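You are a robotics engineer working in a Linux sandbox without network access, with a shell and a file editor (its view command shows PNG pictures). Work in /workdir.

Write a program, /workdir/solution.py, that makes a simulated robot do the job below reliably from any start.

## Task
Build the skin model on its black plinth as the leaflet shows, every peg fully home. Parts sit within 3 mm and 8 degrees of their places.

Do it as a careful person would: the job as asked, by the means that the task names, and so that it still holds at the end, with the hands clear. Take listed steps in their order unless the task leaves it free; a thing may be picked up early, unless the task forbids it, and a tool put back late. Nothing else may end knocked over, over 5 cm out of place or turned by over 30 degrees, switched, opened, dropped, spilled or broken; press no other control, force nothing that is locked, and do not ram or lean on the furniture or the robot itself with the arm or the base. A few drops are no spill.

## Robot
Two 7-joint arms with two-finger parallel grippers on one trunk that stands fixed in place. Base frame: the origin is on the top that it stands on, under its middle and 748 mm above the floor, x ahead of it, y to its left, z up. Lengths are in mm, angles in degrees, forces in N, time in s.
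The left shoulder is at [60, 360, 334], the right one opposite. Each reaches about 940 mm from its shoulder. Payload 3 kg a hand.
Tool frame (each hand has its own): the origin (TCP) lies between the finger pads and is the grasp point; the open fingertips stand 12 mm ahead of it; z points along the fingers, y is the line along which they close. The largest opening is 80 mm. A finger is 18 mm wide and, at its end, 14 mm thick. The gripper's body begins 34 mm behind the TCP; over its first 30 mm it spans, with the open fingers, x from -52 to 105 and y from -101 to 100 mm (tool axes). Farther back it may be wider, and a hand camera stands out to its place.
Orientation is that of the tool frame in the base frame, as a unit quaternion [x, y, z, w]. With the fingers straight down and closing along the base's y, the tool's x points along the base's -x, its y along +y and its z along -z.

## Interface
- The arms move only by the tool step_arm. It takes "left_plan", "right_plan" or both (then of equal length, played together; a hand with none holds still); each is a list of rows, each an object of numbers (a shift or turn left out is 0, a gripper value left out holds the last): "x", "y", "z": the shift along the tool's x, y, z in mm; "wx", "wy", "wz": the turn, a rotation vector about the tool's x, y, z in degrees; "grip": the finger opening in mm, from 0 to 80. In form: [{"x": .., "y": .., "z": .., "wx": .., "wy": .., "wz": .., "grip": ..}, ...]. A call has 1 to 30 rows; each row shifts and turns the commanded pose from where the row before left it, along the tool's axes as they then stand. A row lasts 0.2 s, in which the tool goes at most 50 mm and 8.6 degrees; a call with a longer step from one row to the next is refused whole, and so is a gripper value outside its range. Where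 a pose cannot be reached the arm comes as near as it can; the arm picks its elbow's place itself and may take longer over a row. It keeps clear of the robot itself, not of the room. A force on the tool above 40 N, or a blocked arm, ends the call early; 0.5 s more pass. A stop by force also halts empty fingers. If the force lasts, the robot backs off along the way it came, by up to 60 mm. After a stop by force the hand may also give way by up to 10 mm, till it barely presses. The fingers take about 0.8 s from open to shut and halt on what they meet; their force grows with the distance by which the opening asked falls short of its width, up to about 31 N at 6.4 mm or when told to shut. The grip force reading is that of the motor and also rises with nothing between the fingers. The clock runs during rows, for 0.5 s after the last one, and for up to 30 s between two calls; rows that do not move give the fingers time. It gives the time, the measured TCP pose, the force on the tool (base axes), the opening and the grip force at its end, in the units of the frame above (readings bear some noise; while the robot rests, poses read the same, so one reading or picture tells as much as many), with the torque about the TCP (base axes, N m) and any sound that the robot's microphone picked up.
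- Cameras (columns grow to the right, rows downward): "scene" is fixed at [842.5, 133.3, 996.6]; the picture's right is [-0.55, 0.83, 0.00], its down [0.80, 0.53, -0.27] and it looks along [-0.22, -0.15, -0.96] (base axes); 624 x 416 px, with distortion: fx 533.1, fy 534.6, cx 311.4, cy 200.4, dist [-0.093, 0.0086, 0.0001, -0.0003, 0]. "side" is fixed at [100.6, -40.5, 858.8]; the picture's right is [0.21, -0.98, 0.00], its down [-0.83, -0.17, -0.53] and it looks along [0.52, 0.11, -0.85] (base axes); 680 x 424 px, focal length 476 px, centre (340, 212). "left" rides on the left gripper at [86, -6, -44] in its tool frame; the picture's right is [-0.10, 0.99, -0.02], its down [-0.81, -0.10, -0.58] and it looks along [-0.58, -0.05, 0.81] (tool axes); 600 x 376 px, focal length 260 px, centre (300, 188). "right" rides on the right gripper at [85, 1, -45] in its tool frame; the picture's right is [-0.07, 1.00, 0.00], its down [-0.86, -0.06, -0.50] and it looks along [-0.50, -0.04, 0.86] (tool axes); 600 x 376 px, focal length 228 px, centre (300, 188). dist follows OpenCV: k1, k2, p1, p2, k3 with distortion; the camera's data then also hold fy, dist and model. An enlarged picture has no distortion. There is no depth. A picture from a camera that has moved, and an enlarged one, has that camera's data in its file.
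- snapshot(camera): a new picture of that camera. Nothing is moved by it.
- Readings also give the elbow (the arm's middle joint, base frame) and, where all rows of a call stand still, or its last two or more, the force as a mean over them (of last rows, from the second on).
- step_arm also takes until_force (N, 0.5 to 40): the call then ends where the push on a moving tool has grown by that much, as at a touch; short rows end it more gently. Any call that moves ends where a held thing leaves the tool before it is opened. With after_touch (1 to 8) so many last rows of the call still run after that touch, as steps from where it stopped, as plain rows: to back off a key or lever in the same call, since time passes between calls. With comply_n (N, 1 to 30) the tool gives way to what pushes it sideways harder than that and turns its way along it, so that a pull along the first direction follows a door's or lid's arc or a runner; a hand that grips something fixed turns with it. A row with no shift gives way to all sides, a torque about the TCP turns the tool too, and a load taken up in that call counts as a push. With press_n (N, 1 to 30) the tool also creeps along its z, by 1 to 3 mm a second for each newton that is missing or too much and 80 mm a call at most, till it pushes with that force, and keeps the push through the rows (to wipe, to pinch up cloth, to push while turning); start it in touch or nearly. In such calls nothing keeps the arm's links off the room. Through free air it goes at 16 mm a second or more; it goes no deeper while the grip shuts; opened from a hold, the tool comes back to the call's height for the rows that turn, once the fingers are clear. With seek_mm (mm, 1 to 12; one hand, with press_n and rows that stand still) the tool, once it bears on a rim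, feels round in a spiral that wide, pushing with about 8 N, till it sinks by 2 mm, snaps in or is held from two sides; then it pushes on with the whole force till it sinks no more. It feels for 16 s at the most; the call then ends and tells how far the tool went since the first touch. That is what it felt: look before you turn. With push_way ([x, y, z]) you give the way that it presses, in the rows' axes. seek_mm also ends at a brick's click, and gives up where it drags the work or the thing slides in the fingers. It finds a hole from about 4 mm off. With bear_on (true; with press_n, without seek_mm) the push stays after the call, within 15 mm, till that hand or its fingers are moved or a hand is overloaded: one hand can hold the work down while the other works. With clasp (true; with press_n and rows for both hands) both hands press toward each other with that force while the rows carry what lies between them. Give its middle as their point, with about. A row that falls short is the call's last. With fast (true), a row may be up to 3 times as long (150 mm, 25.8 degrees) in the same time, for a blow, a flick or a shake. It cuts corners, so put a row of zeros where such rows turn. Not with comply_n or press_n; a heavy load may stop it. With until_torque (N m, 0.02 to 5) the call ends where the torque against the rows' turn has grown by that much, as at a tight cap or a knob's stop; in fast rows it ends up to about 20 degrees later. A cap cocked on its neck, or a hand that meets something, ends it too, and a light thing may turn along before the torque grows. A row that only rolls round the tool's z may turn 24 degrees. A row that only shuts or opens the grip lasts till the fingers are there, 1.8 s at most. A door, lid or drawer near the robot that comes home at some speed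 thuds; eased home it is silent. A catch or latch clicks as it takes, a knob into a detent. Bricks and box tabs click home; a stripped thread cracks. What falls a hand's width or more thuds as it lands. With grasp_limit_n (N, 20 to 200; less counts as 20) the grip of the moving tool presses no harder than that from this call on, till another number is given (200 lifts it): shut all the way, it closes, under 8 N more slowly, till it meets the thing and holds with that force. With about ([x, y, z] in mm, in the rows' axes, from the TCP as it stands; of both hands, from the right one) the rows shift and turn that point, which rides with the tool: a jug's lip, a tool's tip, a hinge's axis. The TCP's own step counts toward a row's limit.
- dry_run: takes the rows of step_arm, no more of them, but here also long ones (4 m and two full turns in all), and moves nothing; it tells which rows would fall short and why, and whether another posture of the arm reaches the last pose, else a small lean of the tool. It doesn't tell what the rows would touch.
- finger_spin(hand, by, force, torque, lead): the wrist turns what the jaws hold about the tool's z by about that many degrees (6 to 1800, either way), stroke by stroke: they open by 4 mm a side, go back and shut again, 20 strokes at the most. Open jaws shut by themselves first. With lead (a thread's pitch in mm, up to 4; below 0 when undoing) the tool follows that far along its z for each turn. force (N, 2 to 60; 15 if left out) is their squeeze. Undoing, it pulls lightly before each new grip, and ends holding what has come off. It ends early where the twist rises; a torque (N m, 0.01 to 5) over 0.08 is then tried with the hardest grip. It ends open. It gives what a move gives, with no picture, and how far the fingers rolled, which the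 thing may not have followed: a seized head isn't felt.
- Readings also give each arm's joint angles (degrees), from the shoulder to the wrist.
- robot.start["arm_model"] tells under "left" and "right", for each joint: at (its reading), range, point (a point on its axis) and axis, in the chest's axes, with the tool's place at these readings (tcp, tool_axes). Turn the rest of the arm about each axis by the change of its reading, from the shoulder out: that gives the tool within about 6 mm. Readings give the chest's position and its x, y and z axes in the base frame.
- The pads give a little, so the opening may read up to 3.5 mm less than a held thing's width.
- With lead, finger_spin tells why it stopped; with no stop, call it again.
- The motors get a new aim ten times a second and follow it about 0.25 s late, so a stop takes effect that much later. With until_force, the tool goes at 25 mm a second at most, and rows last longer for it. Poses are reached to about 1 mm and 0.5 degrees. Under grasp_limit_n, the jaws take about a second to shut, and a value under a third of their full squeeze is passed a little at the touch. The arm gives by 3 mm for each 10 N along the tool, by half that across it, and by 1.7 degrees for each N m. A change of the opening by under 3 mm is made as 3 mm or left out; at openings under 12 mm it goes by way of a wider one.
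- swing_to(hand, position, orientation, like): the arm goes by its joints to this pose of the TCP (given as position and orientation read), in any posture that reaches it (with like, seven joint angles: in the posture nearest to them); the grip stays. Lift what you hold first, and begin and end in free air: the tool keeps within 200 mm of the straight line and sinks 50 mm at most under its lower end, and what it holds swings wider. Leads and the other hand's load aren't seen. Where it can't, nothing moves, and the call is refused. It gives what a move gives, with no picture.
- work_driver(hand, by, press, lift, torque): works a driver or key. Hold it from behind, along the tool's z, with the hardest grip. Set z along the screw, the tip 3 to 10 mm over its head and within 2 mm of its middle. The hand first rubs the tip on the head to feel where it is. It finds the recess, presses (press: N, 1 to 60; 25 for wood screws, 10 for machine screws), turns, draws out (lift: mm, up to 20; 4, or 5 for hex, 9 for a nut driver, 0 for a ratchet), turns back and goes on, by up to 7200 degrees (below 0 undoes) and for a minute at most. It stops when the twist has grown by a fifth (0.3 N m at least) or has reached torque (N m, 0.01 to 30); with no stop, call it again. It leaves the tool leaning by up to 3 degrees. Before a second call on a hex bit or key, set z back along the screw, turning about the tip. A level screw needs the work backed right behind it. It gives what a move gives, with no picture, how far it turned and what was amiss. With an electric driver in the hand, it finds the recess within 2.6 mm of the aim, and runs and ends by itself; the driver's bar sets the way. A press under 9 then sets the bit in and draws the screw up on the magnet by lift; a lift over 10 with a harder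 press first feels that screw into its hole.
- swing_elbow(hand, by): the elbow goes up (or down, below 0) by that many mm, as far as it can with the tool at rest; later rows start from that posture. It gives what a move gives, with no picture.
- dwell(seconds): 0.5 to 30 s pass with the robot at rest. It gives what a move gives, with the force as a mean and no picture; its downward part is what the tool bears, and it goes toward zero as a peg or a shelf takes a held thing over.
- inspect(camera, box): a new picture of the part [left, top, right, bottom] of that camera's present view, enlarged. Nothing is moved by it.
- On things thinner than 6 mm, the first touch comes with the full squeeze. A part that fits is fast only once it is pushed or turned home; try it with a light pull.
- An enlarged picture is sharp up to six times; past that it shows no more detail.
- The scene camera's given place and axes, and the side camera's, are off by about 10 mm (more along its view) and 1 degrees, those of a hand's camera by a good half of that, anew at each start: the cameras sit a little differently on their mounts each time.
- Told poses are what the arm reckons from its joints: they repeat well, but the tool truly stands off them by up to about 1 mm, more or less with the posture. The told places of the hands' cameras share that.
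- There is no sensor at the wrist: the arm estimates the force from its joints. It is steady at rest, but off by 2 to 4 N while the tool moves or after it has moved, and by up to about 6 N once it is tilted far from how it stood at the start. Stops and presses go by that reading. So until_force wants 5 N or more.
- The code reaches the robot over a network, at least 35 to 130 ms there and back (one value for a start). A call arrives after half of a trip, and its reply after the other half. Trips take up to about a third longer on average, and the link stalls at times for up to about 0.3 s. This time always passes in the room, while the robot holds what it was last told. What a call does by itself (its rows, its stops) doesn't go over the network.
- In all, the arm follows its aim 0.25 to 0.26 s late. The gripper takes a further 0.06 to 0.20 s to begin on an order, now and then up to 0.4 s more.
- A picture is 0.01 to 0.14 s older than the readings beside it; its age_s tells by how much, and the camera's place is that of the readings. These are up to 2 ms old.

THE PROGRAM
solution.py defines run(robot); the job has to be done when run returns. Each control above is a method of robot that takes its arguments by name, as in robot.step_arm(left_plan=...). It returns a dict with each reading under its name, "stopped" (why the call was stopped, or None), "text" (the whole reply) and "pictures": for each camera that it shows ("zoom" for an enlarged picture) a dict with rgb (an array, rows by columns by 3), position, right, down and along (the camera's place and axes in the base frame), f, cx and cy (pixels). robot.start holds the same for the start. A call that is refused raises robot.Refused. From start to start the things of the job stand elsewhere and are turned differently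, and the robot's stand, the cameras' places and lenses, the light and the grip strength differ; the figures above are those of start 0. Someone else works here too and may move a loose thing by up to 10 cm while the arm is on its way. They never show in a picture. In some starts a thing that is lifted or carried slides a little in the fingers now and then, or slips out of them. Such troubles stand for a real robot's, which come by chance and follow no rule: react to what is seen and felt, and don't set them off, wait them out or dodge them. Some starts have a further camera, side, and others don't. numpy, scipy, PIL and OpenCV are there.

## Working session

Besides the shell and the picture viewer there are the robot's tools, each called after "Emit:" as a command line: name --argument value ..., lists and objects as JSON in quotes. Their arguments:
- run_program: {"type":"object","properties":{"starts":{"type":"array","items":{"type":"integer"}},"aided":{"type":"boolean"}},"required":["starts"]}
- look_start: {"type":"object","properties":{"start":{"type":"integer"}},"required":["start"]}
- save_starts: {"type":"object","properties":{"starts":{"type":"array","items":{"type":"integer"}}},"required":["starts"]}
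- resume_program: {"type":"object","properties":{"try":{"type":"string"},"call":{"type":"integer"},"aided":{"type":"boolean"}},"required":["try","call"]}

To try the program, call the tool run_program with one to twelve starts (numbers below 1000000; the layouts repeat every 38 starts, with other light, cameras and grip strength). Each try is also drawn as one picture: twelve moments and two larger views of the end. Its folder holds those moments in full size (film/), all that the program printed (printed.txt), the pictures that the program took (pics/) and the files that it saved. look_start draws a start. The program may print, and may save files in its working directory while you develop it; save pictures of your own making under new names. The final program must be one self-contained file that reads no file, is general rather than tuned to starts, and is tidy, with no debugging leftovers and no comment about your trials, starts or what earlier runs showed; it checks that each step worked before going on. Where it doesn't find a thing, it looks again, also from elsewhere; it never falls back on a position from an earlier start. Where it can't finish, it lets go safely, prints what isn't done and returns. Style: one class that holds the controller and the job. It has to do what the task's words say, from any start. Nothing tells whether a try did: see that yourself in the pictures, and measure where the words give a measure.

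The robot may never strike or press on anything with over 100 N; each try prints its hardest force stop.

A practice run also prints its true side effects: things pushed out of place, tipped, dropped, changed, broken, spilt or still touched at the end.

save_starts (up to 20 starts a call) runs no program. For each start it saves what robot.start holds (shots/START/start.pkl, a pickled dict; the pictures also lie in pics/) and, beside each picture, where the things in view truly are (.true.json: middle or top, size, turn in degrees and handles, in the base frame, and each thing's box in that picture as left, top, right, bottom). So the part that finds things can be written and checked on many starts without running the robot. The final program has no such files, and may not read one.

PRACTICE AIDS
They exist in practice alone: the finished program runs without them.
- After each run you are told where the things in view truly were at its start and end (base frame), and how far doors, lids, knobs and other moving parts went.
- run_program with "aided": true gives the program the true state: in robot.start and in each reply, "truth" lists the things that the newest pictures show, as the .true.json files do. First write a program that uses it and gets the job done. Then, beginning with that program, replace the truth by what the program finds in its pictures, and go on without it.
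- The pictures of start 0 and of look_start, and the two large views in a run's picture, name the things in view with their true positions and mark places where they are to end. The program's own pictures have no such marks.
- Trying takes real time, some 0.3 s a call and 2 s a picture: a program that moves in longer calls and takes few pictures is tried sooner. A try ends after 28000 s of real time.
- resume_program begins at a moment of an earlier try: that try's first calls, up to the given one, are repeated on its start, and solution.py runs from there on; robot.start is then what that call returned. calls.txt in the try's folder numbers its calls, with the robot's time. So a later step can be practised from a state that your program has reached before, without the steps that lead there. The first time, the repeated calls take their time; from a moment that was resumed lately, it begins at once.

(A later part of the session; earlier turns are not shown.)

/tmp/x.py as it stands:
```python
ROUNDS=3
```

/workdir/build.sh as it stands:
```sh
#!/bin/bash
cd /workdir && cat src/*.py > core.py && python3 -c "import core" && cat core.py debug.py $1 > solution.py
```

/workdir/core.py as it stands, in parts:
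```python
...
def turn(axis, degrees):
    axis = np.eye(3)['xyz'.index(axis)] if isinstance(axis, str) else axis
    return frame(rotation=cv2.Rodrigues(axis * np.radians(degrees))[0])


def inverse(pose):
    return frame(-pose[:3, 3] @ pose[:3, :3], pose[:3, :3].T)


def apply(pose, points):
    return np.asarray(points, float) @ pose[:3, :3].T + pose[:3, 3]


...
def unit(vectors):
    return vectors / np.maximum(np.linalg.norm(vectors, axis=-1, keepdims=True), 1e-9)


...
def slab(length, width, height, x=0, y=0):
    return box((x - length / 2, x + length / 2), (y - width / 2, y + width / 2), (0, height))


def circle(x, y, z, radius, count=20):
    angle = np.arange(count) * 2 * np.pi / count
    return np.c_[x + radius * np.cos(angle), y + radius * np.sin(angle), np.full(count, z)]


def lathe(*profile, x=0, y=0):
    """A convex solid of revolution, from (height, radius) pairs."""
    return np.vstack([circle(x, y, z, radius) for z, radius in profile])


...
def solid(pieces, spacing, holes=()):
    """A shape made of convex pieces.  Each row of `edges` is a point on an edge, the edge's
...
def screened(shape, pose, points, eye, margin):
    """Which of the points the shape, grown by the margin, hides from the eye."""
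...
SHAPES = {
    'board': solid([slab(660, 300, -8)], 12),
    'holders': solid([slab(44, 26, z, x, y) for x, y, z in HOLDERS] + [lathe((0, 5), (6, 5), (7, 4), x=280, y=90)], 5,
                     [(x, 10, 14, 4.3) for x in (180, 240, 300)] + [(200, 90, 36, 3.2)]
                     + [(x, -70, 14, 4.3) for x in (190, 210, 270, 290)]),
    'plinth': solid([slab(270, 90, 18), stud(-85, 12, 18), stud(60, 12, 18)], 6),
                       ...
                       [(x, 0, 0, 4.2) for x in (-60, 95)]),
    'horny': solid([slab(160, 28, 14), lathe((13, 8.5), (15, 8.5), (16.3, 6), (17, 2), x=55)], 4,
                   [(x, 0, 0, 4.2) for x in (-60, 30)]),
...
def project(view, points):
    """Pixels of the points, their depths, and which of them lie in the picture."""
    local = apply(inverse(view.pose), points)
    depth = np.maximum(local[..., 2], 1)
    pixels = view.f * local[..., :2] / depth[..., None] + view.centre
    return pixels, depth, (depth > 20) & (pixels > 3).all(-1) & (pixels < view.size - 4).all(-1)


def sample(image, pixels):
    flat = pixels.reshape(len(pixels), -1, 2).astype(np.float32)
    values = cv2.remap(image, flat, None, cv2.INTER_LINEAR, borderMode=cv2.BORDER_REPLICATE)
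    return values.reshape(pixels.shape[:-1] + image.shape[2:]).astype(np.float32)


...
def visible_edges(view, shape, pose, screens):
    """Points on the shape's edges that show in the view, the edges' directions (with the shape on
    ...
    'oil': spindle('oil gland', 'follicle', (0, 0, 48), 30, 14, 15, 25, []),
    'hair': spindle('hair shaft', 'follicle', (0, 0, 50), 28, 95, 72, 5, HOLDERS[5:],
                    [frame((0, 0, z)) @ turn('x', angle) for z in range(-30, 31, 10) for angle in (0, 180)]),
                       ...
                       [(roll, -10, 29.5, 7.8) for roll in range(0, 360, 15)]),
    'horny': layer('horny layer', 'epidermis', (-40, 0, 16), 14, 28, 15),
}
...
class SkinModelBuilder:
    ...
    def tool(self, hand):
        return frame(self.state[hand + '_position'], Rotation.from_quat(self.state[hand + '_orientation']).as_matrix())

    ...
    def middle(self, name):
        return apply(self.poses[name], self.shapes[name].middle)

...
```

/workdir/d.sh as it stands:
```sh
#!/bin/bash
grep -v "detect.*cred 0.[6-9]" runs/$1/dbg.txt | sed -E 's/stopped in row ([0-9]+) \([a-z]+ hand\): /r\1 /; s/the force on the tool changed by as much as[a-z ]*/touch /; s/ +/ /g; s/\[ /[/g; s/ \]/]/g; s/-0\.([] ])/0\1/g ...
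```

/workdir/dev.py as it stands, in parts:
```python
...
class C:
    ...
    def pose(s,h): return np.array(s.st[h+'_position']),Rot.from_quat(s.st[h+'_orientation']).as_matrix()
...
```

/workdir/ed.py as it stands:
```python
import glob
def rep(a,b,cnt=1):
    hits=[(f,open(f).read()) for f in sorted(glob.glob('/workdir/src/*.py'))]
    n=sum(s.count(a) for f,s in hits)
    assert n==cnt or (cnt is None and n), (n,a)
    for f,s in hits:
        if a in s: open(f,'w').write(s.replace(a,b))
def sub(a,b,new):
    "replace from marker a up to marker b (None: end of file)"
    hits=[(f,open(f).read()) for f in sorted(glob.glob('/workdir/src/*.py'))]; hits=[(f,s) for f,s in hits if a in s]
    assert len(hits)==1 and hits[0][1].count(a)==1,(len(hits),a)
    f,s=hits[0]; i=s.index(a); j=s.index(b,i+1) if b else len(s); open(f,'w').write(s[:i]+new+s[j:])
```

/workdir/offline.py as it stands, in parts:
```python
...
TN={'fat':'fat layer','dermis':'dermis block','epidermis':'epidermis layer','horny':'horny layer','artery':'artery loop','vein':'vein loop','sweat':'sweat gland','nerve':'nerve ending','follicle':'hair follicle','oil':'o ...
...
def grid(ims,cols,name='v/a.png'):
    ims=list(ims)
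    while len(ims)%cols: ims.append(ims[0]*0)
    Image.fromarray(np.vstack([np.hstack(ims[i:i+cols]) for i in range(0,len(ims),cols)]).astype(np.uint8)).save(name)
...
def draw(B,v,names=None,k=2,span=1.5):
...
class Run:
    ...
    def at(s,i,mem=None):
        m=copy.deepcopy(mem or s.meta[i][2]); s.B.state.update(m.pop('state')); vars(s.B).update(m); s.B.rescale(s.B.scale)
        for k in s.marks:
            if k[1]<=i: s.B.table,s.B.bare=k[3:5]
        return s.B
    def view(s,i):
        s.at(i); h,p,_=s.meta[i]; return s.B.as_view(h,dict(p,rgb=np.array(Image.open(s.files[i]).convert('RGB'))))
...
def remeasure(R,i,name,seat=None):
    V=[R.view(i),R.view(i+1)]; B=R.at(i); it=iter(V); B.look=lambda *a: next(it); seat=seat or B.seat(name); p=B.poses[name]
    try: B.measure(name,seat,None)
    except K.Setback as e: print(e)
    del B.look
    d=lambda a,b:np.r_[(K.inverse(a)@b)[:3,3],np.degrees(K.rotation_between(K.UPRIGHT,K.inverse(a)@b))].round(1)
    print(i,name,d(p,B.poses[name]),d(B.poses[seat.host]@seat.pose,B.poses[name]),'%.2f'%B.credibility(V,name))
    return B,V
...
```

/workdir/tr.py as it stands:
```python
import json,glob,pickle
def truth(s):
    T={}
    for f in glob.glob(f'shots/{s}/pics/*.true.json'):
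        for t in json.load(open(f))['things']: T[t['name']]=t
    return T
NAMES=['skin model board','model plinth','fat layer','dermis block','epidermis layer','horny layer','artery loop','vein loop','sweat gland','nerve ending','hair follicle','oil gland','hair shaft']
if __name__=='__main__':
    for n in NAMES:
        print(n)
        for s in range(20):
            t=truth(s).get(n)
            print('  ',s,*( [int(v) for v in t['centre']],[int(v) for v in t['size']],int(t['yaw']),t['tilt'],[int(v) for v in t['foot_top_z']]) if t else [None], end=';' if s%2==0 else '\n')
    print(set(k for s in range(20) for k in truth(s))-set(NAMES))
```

View /workdir/v/a.png

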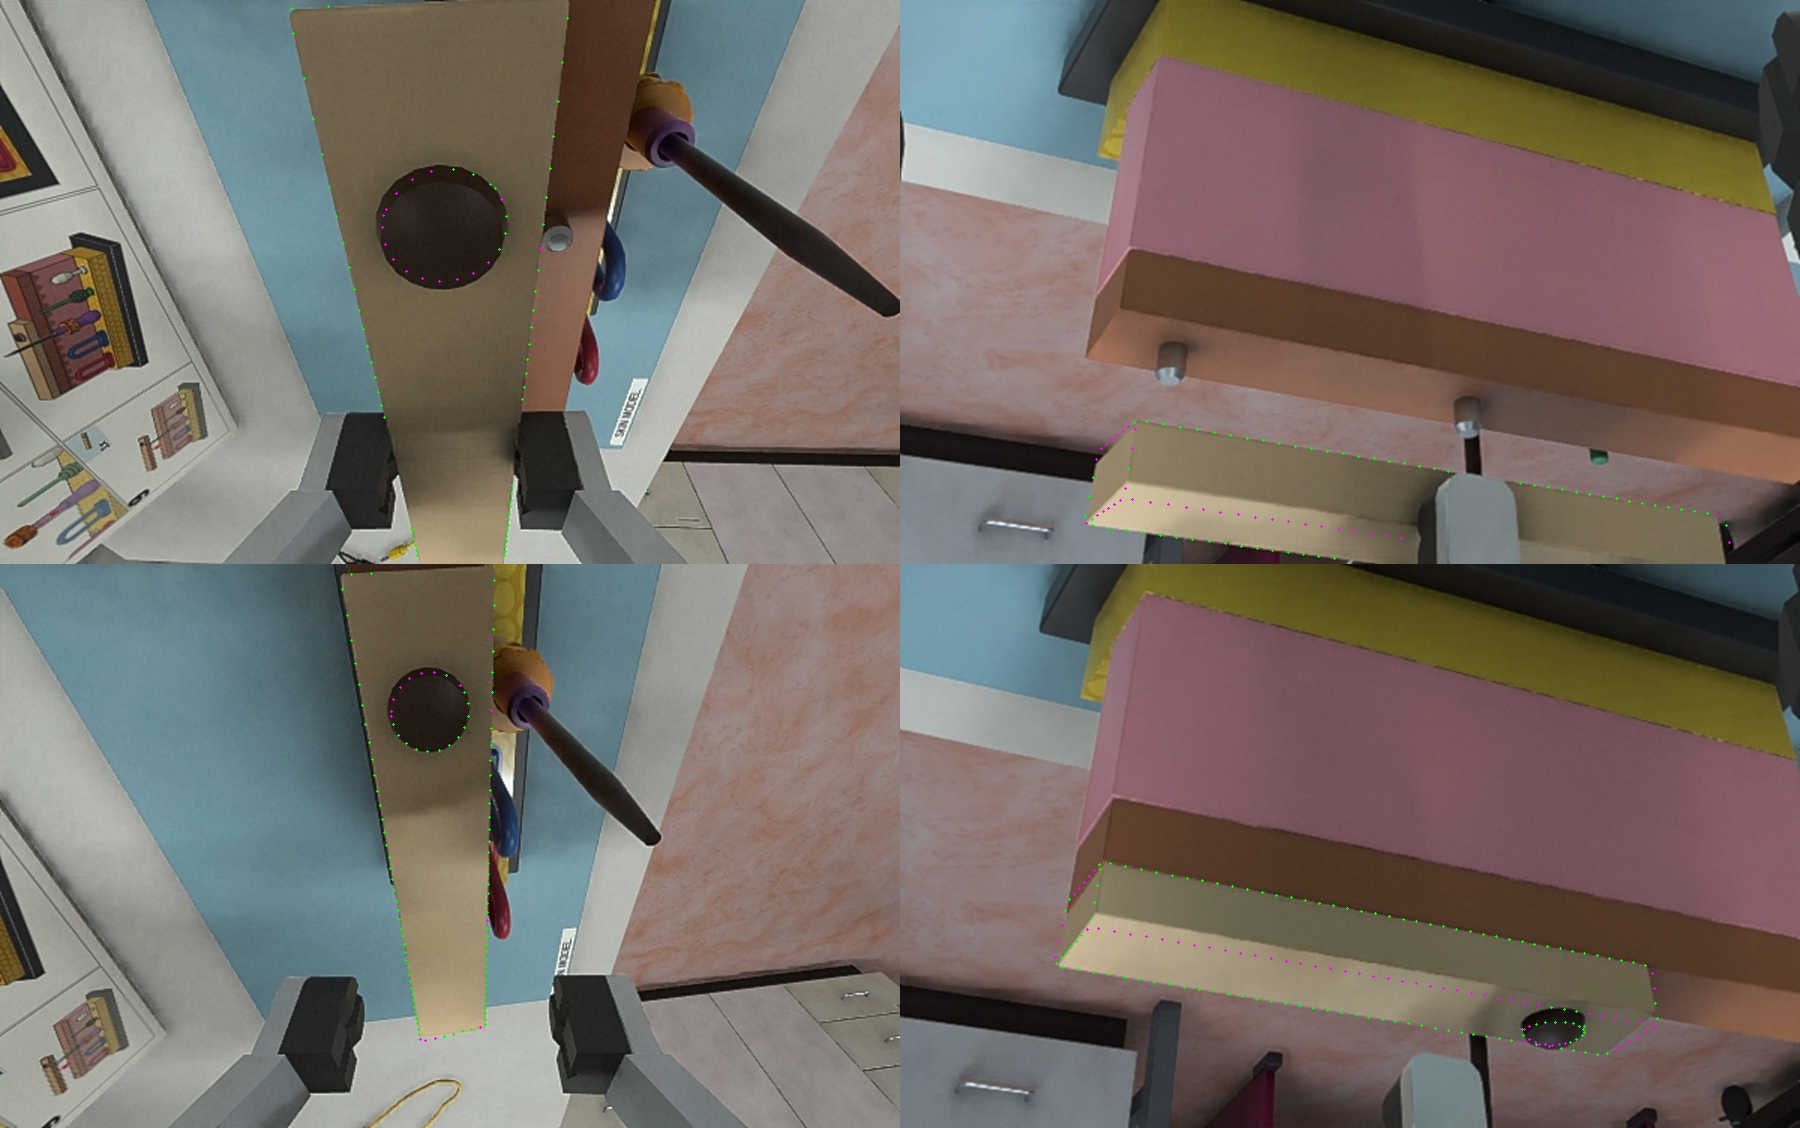

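```bash
cd /workdir
cat >> offline.py <<'E'
import re
def meas_list(R):
    out=[]; name=None
    for l in open(R.d+'/dbg.txt'):
        m=re.search(r'PLAN (\w+)->(\w+)',l)
        if m: name,host=m.groups()
        m=re.search(r'#(\d+) +meas',l)
        if m and host!='holders': out.append((name,int(m.group(1))-2))
    return out
E
cat > a.py <<'E'
from offline import *
Rs=[Run(f'013_start{s}') for s in (4,2,5)]
from core import solid,slab,lathe
for h in (10,11,12):
    K.SHAPES['horny']=solid([slab(160, 28, h), lathe((h-1, 9), (h+2.5, 9), (15.5, 6), (16.5, 2), x=55)], 4,[(x, 0, 0, 4.2) for x in (-60, 30)])
    print('h',h)
    for R in Rs:
        L=[i for n,i in meas_list(R) if n=='horny']
        for i in (L[0],L[-1]): remeasure(R,i,'horny')
print([round(truth(s)['horny layer']['size'][2]/(truth(s)['model plinth']['size'][0]/270),1) for s in range(20)])
for n in K.PARTS:
    a=np.array([np.array(truth(s)[TN[n]]['size'])/(truth(s)['model plinth']['size'][0]/270) for s in range(20) if TN[n] in truth(s)]); print(n,a.mean(0))
E
python3 a.py
```

```text
h 10
152 horny [-0.2  0.9  2.7 -3.6  0.2 -0.1] [ 0.8 26.2 35.6 -3.4  0.2  0.1] 0.72
195 horny [-0.1 -0.7  0.2 -5.3  0.1 -0.1] [ 0.4 -2.   1.  -5.5  0.6 -0. ] 0.74
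145 horny [ 0.1 -0.8  4.3 -3.2  0.3 -0.3] [-0.  24.7 36.4 -3.2  0.2 -0.3] 0.76
151 horny [-0.2 -1.6  1.  -1.9  0.3  0.1] [-0.1 -0.7  1.3 -0.2  0.2  0.2] 0.75
170 horny [ 1.4  0.4  2.9 -2.3 -0.   0. ] [ 1.7 26.  36.  -2.2 -0.4 -0. ] 0.72
176 horny [ 0.7 -0.9  1.3 -2.6 -0.2  0.3] [ 0.2 -0.8  1.7 -1.4 -0.1  0.4] 0.73
h 11
152 horny [-0.3  1.2  2.1 -0.7  0.2 -0.1] [ 0.7 26.5 35.  -0.5  0.3  0.1] 0.83
195 horny [-0.1 -0.2  0.  -1.7  0.2  0. ] [ 0.3 -1.5  0.7 -2.   0.7  0. ] 0.85
145 horny [ 0.3 -0.4  3.9 -0.3  0.1 -0.3] [ 0.2 25.1 36.  -0.4  0.  -0.2] 0.88
151 horny [-0.1 -1.6  0.1 -2.   0.2  0.2] [ 0.1 -0.7  0.4 -0.3  0.1  0.2] 0.86
170 horny [ 0.9  0.7  2.4  0.5  0.2 -0.1] [ 1.3 26.3 35.5  0.6 -0.1 -0.2] 0.85
176 horny [ 0.7 -0.8  0.3 -2.8 -0.2  0.3] [ 0.2 -0.6  0.7 -1.5 -0.   0.4] 0.84
h 12
152 horny [-0.   1.5  1.6  0.8  0.1 -0.1] [ 0.9 26.8 34.5  1.   0.2  0. ] 0.87
195 horny [-0.1 -0.1 -0.6 -0.7  0.1  0. ] [ 0.3 -1.4  0.1 -1.   0.5  0. ] 0.88
145 horny [ 0.2 -0.3  3.5 -0.   0.4 -0.3] [ 0.1 25.2 35.6 -0.1  0.4 -0.2] 0.85
151 horny [-0.1 -1.6 -0.7 -1.8  0.2  0.2] [ 0.1 -0.7 -0.5 -0.   0.1  0.2] 0.91
170 horny [0.4 0.6 1.8 1.1 0.3 0.1] [ 0.7 26.2 34.9  1.2 -0.   0. ] 0.80
176 horny [ 0.7 -0.8 -0.5 -2.4 -0.2  0.3] [ 0.2 -0.6 -0.  -1.2 -0.1  0.4] 0.86
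[16.9, 16.6, 17.3, 17.3, 16.6, 16.6, 16.8, 17.4, 17.4, 16.6, 17.3, 17.2, 16.7, 16.5, 17.1, 17.3, 17.1, 17.3, 17.1, 16.6]
fat [240.01  58.11  36.  ]
vein [32.04 12.07 70.7 ]
artery [32.04 12.07 70.7 ]
nerve [16.98 16.98 59.15]
sweat [21.   21.   84.08]
follicle [22.94 22.94 78.02]
oil [24.92 24.92 13.9 ]
hair [ 5.23  5.23 94.9 ]
dermis [240.01  28.01  68.04]
epidermis [240.01  28.01  23.93]
horny [160.01  28.01  16.98]
```

```bash
cd /workdir && python3 - <<'E'
from ed import *
rep("solid([slab(160, 28, 14), lathe((13, 8.5), (15, 8.5), (16.3, 6), (17, 2), x=55)], 4,","solid([slab(160, 28, 12), lathe((11, 9), (14.5, 9), (16.3, 5.5), (17, 1), x=55)], 4,")
rep("(-40, 0, 16), 14, 28, 15)","(-40, 0, 16), 12, 28, 14.5)")
rep("'follicle', (0, 0, 50), 28, 95","'follicle', (0, 0, 47), 31, 95")
E
./build.sh /tmp/x.py; cat > a.py <<'E'
from offline import *
import io,contextlib
ims=[]
for s in (2,5):
  R=Run(f'013_start{s}'); row=[]
  for name in ('vein','nerve','sweat','follicle','hair'):
    L=[i for n,i in meas_list(R) if n==name]
    with contextlib.redirect_stdout(io.StringIO()): B,V=remeasure(R,L[0] if s==2 else L[-1],name)
    v=min(V,key=lambda v:K.unit(v.pose[:3,3]-B.middle(name))[2]); P=B.poses[name]
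    e=K.apply(K.inverse(P),v.pose[:3,3]); a=np.degrees(np.arctan2(e[1],e[0]))+90
    if name=='vein': a=0
    k=8; W=20 if name=='vein' else 16
    X,Z=np.meshgrid(np.arange(-W*k,W*k)/k,np.arange(100*k,-4*k,-1)/k); Q=P@K.turn('z',a)
    im=K.sample(v.rgb,K.project(v,K.apply(Q,np.dstack([X,X*0,Z])*B.scale))[0]); im=np.ascontiguousarray(np.clip(255*(im/255)**.7,0,255).astype(np.uint8))
    pts=K.apply(K.inverse(Q),K.visible_edges(v,B.shapes[name],P,[])[0]); e=K.apply(K.inverse(Q),v.pose[:3,3]); pts=(pts+(e-pts)*(-pts[:,1:2]/(e[1]-pts[:,1:2])))/B.scale
    for x,_,z in pts: cv2.circle(im,(int((x+W)*k),int((100-z)*k)),1,(255,0,255),-1)
    for z in range(0,100,10): cv2.putText(im,'-%d'%z,(0,(100-z)*k+4),0,.4,(0,0,0),1)
    row.append(im)
  ims.append(np.hstack(row))
grid(ims,1)
E
python3 a.py
```

```text
(no output)
```

View /workdir/v/a.png

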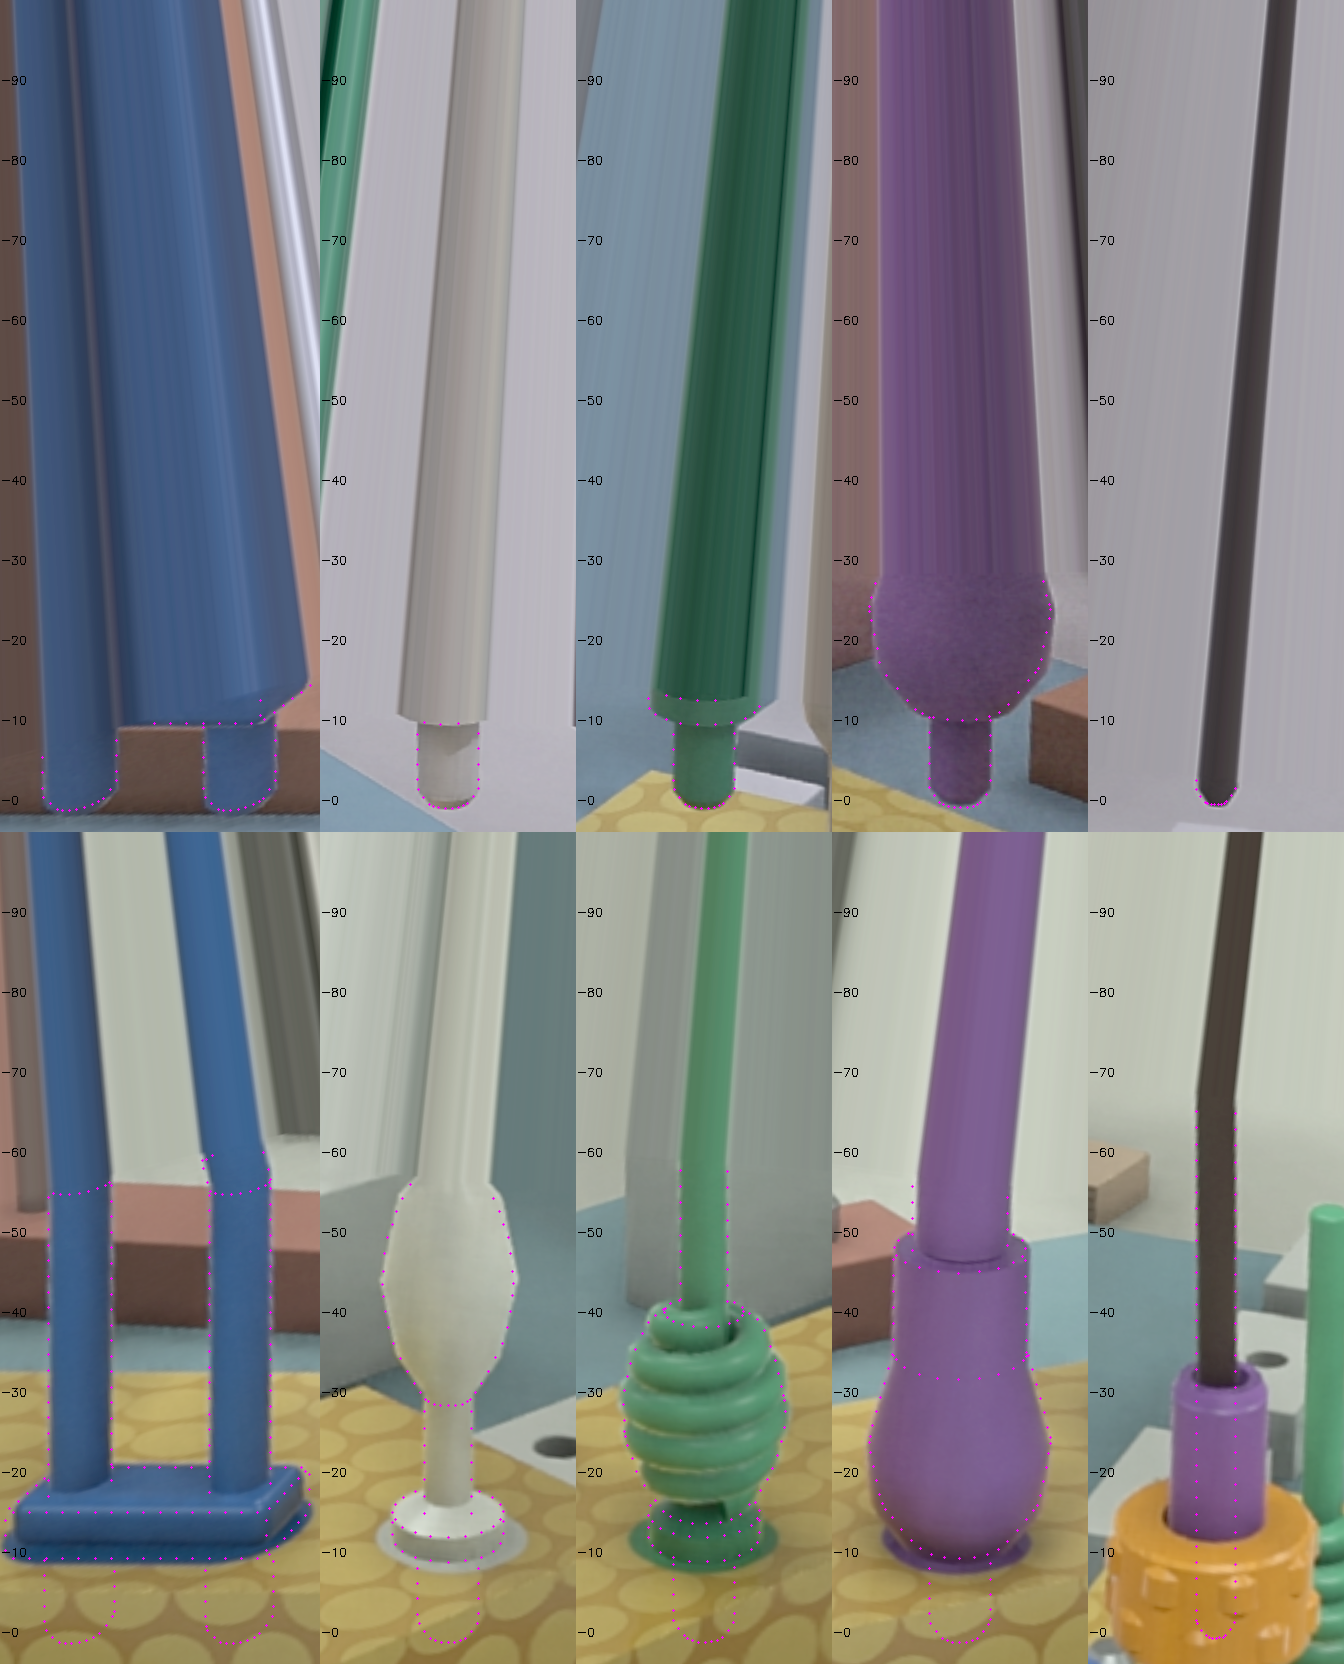

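```bash
cd /workdir && ./d.sh 013_start0 | grep -v "meas\|watch"; ./d.sh 013_start5 | grep -B8 -A5 SETBACK
```

```text
#0 survey
#16 surveyed; missing [] next 'fat'
#16 PLAN epidermis->table left c7.2 x-9 z29 p12 o23/23 [372.1 200.5 7]
#17 close [-.4 -.1 .3 .7 .1 0] .92
#19 close [.1 -.1 .3 -.2 0 0] .83
#19 stop left r6 touch [366.4 191.5 24.5] [0 .1 -.8]
#19 SETBACK the fingers did not close on the epidermis layer
#19 survey
#35 still epidermis False .19
#35 surveyed; missing [] next 'fat'
#35 PLAN horny->table left c1.6 x-0 z17 p0 o43/43 [461.4 58.2 5.5]
#36 close [.2 1 -.2 2.5 0 .1] .94
#38 close [-.4 -.2 -.3 -.1 -.5 -.1] .88
#38 stop left r14 touch [385.7 458.8 10.7] [-.5 .6 .4]
#39 close [0 -.6 -1.8 -1.7 -.4 .2] .79
#39 PLAN fat->plinth right c4.2 x0 z29 p0 o71/71 [555.1 -248.9 16.7]
#40 close [-.1 .2 .5 .1 -.4 0] .82
#42 close [-.1 .2 -.2 .2 .5 0] .94
#46 stop right r9 touch [554.6 61.4 45.6] [-.8 .7 -2.3]
#50 PLAN vein->fat left c0.3 x0 z60 p0 o23/23 [667.3 358.7 32.1]
#51 close [-.1 .2 0 -.3 .7 .1] .66
#53 close [0 -.1 .1 0 .1 0] .72
#57 stop left r12 touch [565.5 21.1 93.4] [-.7 -.1 -.1]
#61 PLAN artery->fat left c0.4 x0 z60 p0 o23/23 [610.4 290.8 32.4]
#62 close [-.3 0 0 -.1 .3 -.8] .67
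#64 close [0 .1 .3 .1 0 .1] .69
#68 stop left r11 touch [561.6 -28.9 91.8] [-.3 1.1 -.2]
#72 PLAN nerve->fat left c0.0 x-0 z43 p0 o32/32 [663.3 292.9 27.6]
#73 close [-.6 .3 .1 -.2 .7 -.1] .80
#75 close [0 -.5 -.4 -.5 .2 -.2] .87
#79 stop left r11 touch [575.7 155 74.8] [-.7 -.6 0]
#83 PLAN sweat->fat left c0.1 x0 z68 p0 o22/22 [649.2 -1.6 39.4]
#84 close [-.3 .3 .1 .2 -.1 .1] .81
#86 close [-.2 -.5 -.2 -.3 .2 -.3] .84
#86 SETBACK the sweat gland slipped out of the fingers
#86 stop left r1 the held thing left the tool; the commanded p [649.2 -1.1 94.6] [-.4 .3 -1.6]
#86 survey
#102 surveyed; missing [] next 'sweat'
#102 PLAN sweat->fat left c0.1 x0 z68 p0 o22/22 [649.4 -.9 39.5]
#103 close [0 .1 .1 .2 -.3 0] .85
#105 close [-.3 -.5 0 -.3 .3 -.1] .81
#109 stop left r11 touch [573.3 114.1 100.6] [.9 -1.5 -.4]
#113 PLAN follicle->fat left c0.2 x-0 z64 p0 o27/27 [484.8 338.4 36.5]
#114 close [-1.1 .3 .3 0 1.1 -.2] .77
#116 close [-.4 -.2 1.4 0 0 .1] .83
#116 stop left r3 the held thing left the tool; the commanded p [502 282.6 108.8] [-.5 .4 -.7]
#116 SETBACK the hair follicle slipped out of the fingers
#116 end
#109 meas [-.1 -1 -.2 1.3 -1.3 -.2] seat [.6 -.3 1 .4 -.2 -.4] .80
#109 PLAN hair->follicle left c0.6 x0 z69 p0 o21/21 [422.2 254.8 47.3]
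#110 close [.6 .5 0 .1 .1 0] .91
#112 close [-.1 -.3 .8 -.1 -.1 0] .88
#112 watch [618.6 -201.3 222.3] gap 4.8
#114 meas [.2 .5 .8 -.5 .6 -1] seat [.4 1 53 -.1 1 -.8] .96
#116 meas [-.3 -.2 .2 .1 -.6 -.9] seat [.4 -.1 33.1 -.6 -.9 -1] .96
#116 stop left r13 touch [552.4 62.9 149.4] [1.6 .9 2.4]
#118 SETBACK the hair shaft does not show where it should be
#118 meas [0 0 0 0 0 0] seat [.3 -.3 10.8 0 -.3 -.2] .07
#118 stop left r14 touch [423.4 254.7 71.2] [-.2 .5 2.8]
#118 survey
#134 still follicle False .00
#134 detect follicle [552.1 64 72.2] up 1.00 cred .51
```

View /workdir/runs/013_start0/film.png

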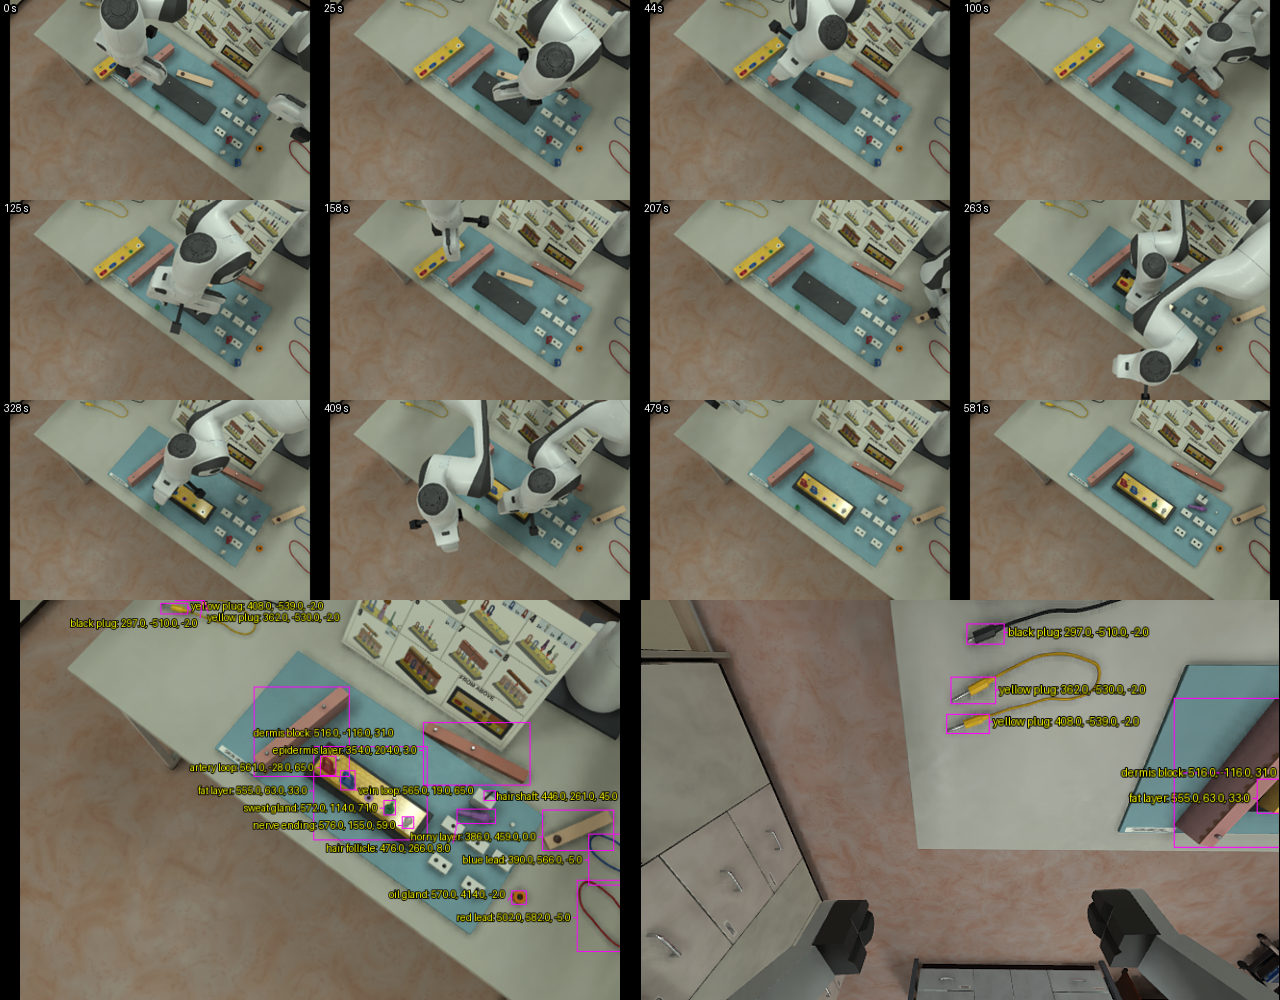

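```bash
cd /workdir && cat > a.py <<'E'
from offline import *
R=Run('013_start0'); v=R.view(18); B=R.at(18); ims=[draw(B,v,['epidermis'],1)]; print(B.tool('left'), B.poses['epidermis'], K.apply(B.poses['epidermis'],np.array([-10,0,24])*B.scale))
R=Run('013_start5')
B,V=remeasure(R,114,'hair'); ims+=[draw(B,v,['hair','follicle'],1) for v in V]
ims.append(ims[0]*0)
B,V=remeasure(R,116,'hair'); ims+=[draw(B,v,['hair','follicle'],1) for v in V]
grid(ims,3)
E
python3 a.py; sed -n 44,62p runs/013_start0/calls.txt | tr '\n' ';'
```

```text
[[  0.92  -0.38   0.04 367.4 ]
 [ -0.38  -0.92   0.06 190.8 ]
 [  0.02  -0.07  -1.    55.2 ]
 [  0.     0.     0.     1.  ]] [[  0.13  -0.96  -0.23 374.82]
 [  0.99   0.13   0.02 199.9 ]
 [  0.02  -0.23   0.97  -3.7 ]
 [  0.     0.     0.     1.  ]] [368.22 190.91  18.24]
114 hair [-0.3 -0.2  0.2  0.1 -0.6 -0.9] [  0.    0.4  35.5   0.4  -1.2 104. ] 0.96
the hair shaft does not show where it should be
116 hair [ 0. -0. -0.  0.  0.  0.] [  0.3   0.4  11.1   0.2  -0.2 104.8] 0.07
44 94.3 s step_arm;45 94.4 s inspect;46 95.5 s step_arm;47 96.3 s step_arm;48 97.1 s step_arm;49 98.0 s step_arm;50 98.8 s step_arm;51 99.6 s step_arm;52 101.9 s step_arm;53 102.7 s step_arm;54 103.7 s step_arm;55 105.0 s step_arm;56 107.9 s step_arm;57 112.1 s swing_to;58 113.5 s step_arm;59 115.3 s swing_to;60 115.5 s snapshot;61 118.3 s swing_to;62 118.4 s snapshot;
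```

View /workdir/v/a.png

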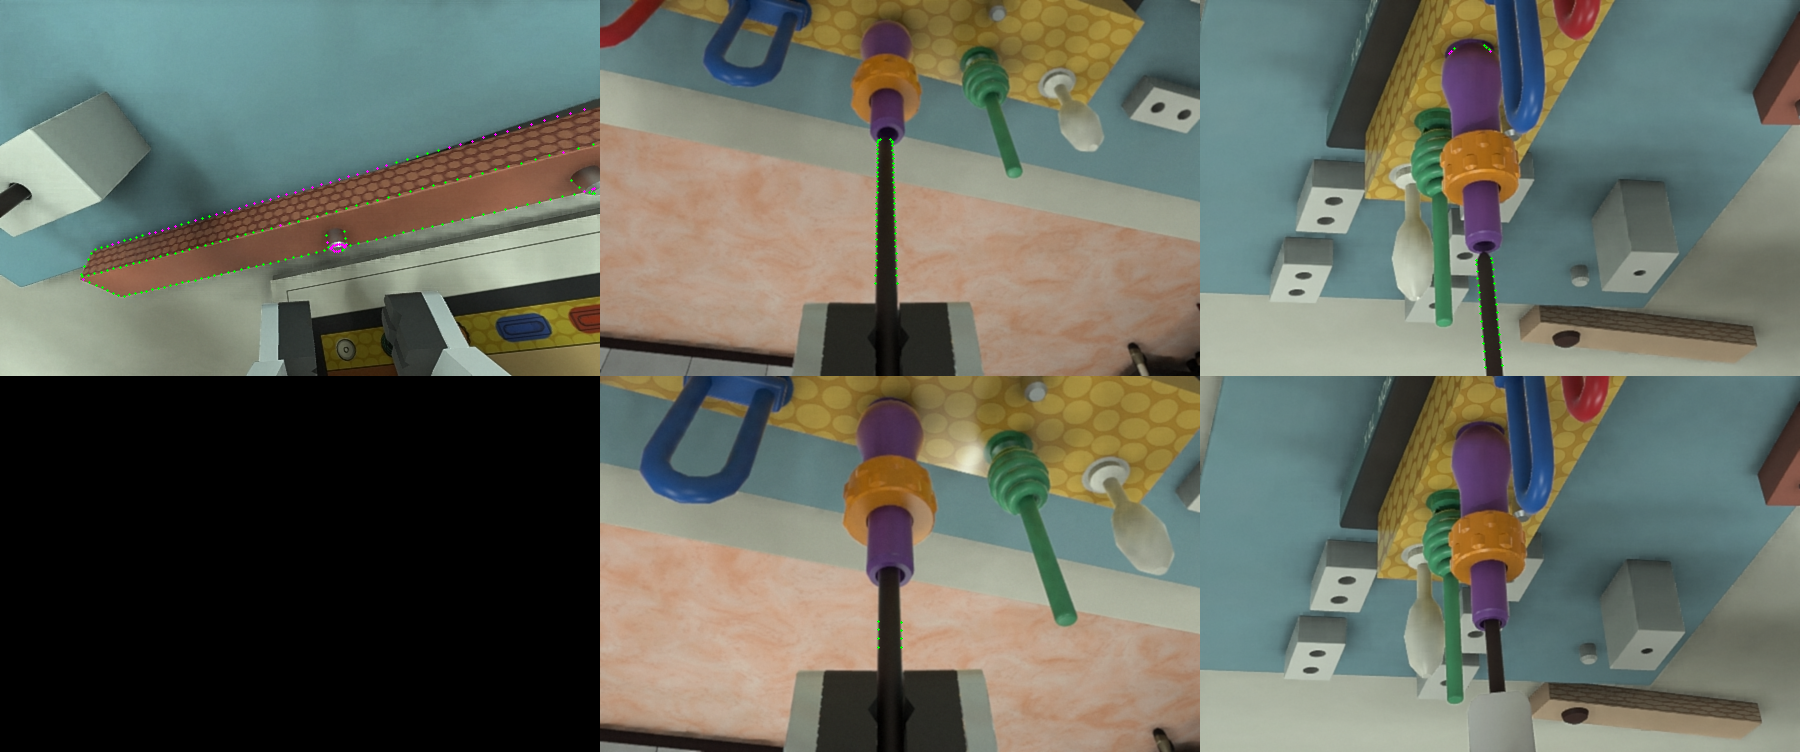

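```bash
cd /workdir && cat > a.py <<'E'
from offline import *
R=Run('013_start5')
B,V=remeasure(R,114,'hair')
pts=K.apply(B.poses['follicle'],B.shapes['follicle'].skin)
for n in B.poses:
    print(n,B.middle(n),[K.screened(B.shapes[n],B.poses[n],pts,v.pose[:3,3],-.7).mean().round(2) for v in V])
for v in V: print([K.screened(s,p,pts,v.pose[:3,3],-.7).mean().round(2) for s,p in v.screens])
E
python3 a.py | sed 's/np.float64//g';  ./d.sh 013_start5 | grep -v "meas\|watch\|close\|stop"; grep detect runs/013_start5/dbg.txt | cut -c1-80
```

```text
114 hair [-0.3 -0.2  0.2  0.1 -0.6 -0.9] [  0.    0.4  35.5   0.4  -1.2 104. ] 0.96
board [499.82  58.76  -2.21] [(0.0), (0.0)]
holders [500.9  289.77  19.34] [(0.0), (0.0)]
plinth [538.13  57.31  14.04] [(0.0), (0.0)]
table [  0.     0.   -36.09] [(0.0), (0.0)]
leaflet [195.9  -33.8  126.84] [(0.0), (0.0)]
fat [538.34  57.59  37.15] [(0.12), (0.12)]
dermis [ 502.81 -111.37   34.75] [(0.0), (0.0)]
epidermis [386.86  35.84  13.32] [(0.0), (0.0)]
horny [359.87 420.76   0.13] [(0.0), (0.0)]
vein [550.27  13.67  67.79] [(0.0), (0.0)]
artery [547.76 -34.43  67.71] [(0.0), (0.0)]
sweat [554.55 109.98  75.1 ] [(0.0), (0.0)]
follicle [551.73  64.44  68.28] [(0.97), (0.85)]
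oil [551.29  64.35  88.05] [(0.41), (0.2)]
nerve [556.03 150.48  63.42] [(0.0), (0.0)]
hair [550.75  64.01 159.69] [(0.0), (0.0)]
[(0.0), (0.0), (0.0), (0.0), (0.0), (0.0), (0.0), (0.0), (0.0), (0.0), (0.0), (0.0), (0.0), (0.0)]
[(0.0), (0.0), (0.0), (0.0), (0.0), (0.0), (0.0), (0.0), (0.0), (0.0), (0.0), (0.0), (0.0), (0.0)]
#0 survey
#16 detect vein [500.2 390.6 26.7] up 1.00 cred .58
#16 detect artery [460.8 273.2 35.2] up 1.00 cred .58
#16 surveyed; missing [] next 'fat'
#16 PLAN horny->table left c4.8 x0 z20 p12 o35/43 [461.3 60.6 8.1]
#20 PLAN fat->plinth right c6.5 x17 z29 p0 o72/72 [443.7 -213 19.5]
#31 PLAN vein->fat left c0.2 x-0 z60 p0 o23/23 [500.2 390.7 26.7]
#42 PLAN artery->fat left c3.0 x-0 z66 p0 o23/23 [460.8 273.2 35.2]
#53 PLAN nerve->fat left c0.1 x0 z43 p0 o32/32 [656.7 163.7 23.5]
#64 PLAN sweat->fat left c0.0 x0 z69 p0 o22/22 [594.3 216.3 42.6]
#75 PLAN follicle->fat left c0.1 x0 z65 p0 o28/28 [513.5 443.5 31.8]
#86 PLAN oil->follicle left c0.3 x0 z14 p0 o40/40 [561.6 427.3 .9]
#109 PLAN hair->follicle left c0.6 x0 z69 p0 o21/21 [422.2 254.8 47.3]
#118 SETBACK the hair shaft does not show where it should be
#118 survey
#134 still follicle False .00
#134 detect follicle [552.1 64 72.2] up 1.00 cred .51
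#134 surveyed; missing [] next 'hair'
#134 PLAN hair->follicle left c0.6 x-0 z69 p0 o21/21 [423.2 255.3 48.6]
#145 PLAN dermis->fat left c4.4 x-17 z56 p12 o43/43 [502.8 -111.4 34.8]
#156 PLAN epidermis->dermis left c5.2 x-17 z18 p25 o43/43 [386.9 35.8 13.3]
#167 PLAN horny->epidermis left c3.7 x-0 z17 p12 o43/43 [359.9 420.8 .1]
#178 survey
#194 still vein True .44
#194 still artery True .49
#194 still sweat True .46
#194 still follicle True .40
#194 surveyed; missing [] unbuilt []
#194 end
  67   52 #16    detect fat [ 443.6 -213.    19.3] up 1.00 cred 0.69
  73   52 #16    detect dermis [ 502.7 -111.3   34.6] up 1.00 cred 0.88
  80   52 #16    detect epidermis [386.8  35.9  13.2] up 1.00 cred 0.82
  96   52 #16    detect horny [461.2  60.6   8.1] up 1.00 cred 0.75
 110   52 #16    detect vein [500.2 390.6  26.7] up 1.00 cred 0.58
 126   52 #16    detect artery [460.8 273.2  35.2] up 1.00 cred 0.58
 131   52 #16    detect sweat [594.3 216.3  42.5] up 1.00 cred 0.80
 139   52 #16    detect follicle [513.6 443.4  31.8] up 1.00 cred 0.69
 145   52 #16    detect oil [561.6 427.3   0.8] up 1.00 cred 0.77
 193   52 #16    detect nerve [656.7 163.7  23.5] up 1.00 cred 0.68
 206   52 #16    detect hair [422.2 254.9  47.3] up 1.00 cred 0.85
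 815  582 #134    detect follicle [552.1  64.   72.2] up 1.00 cred 0.51
```

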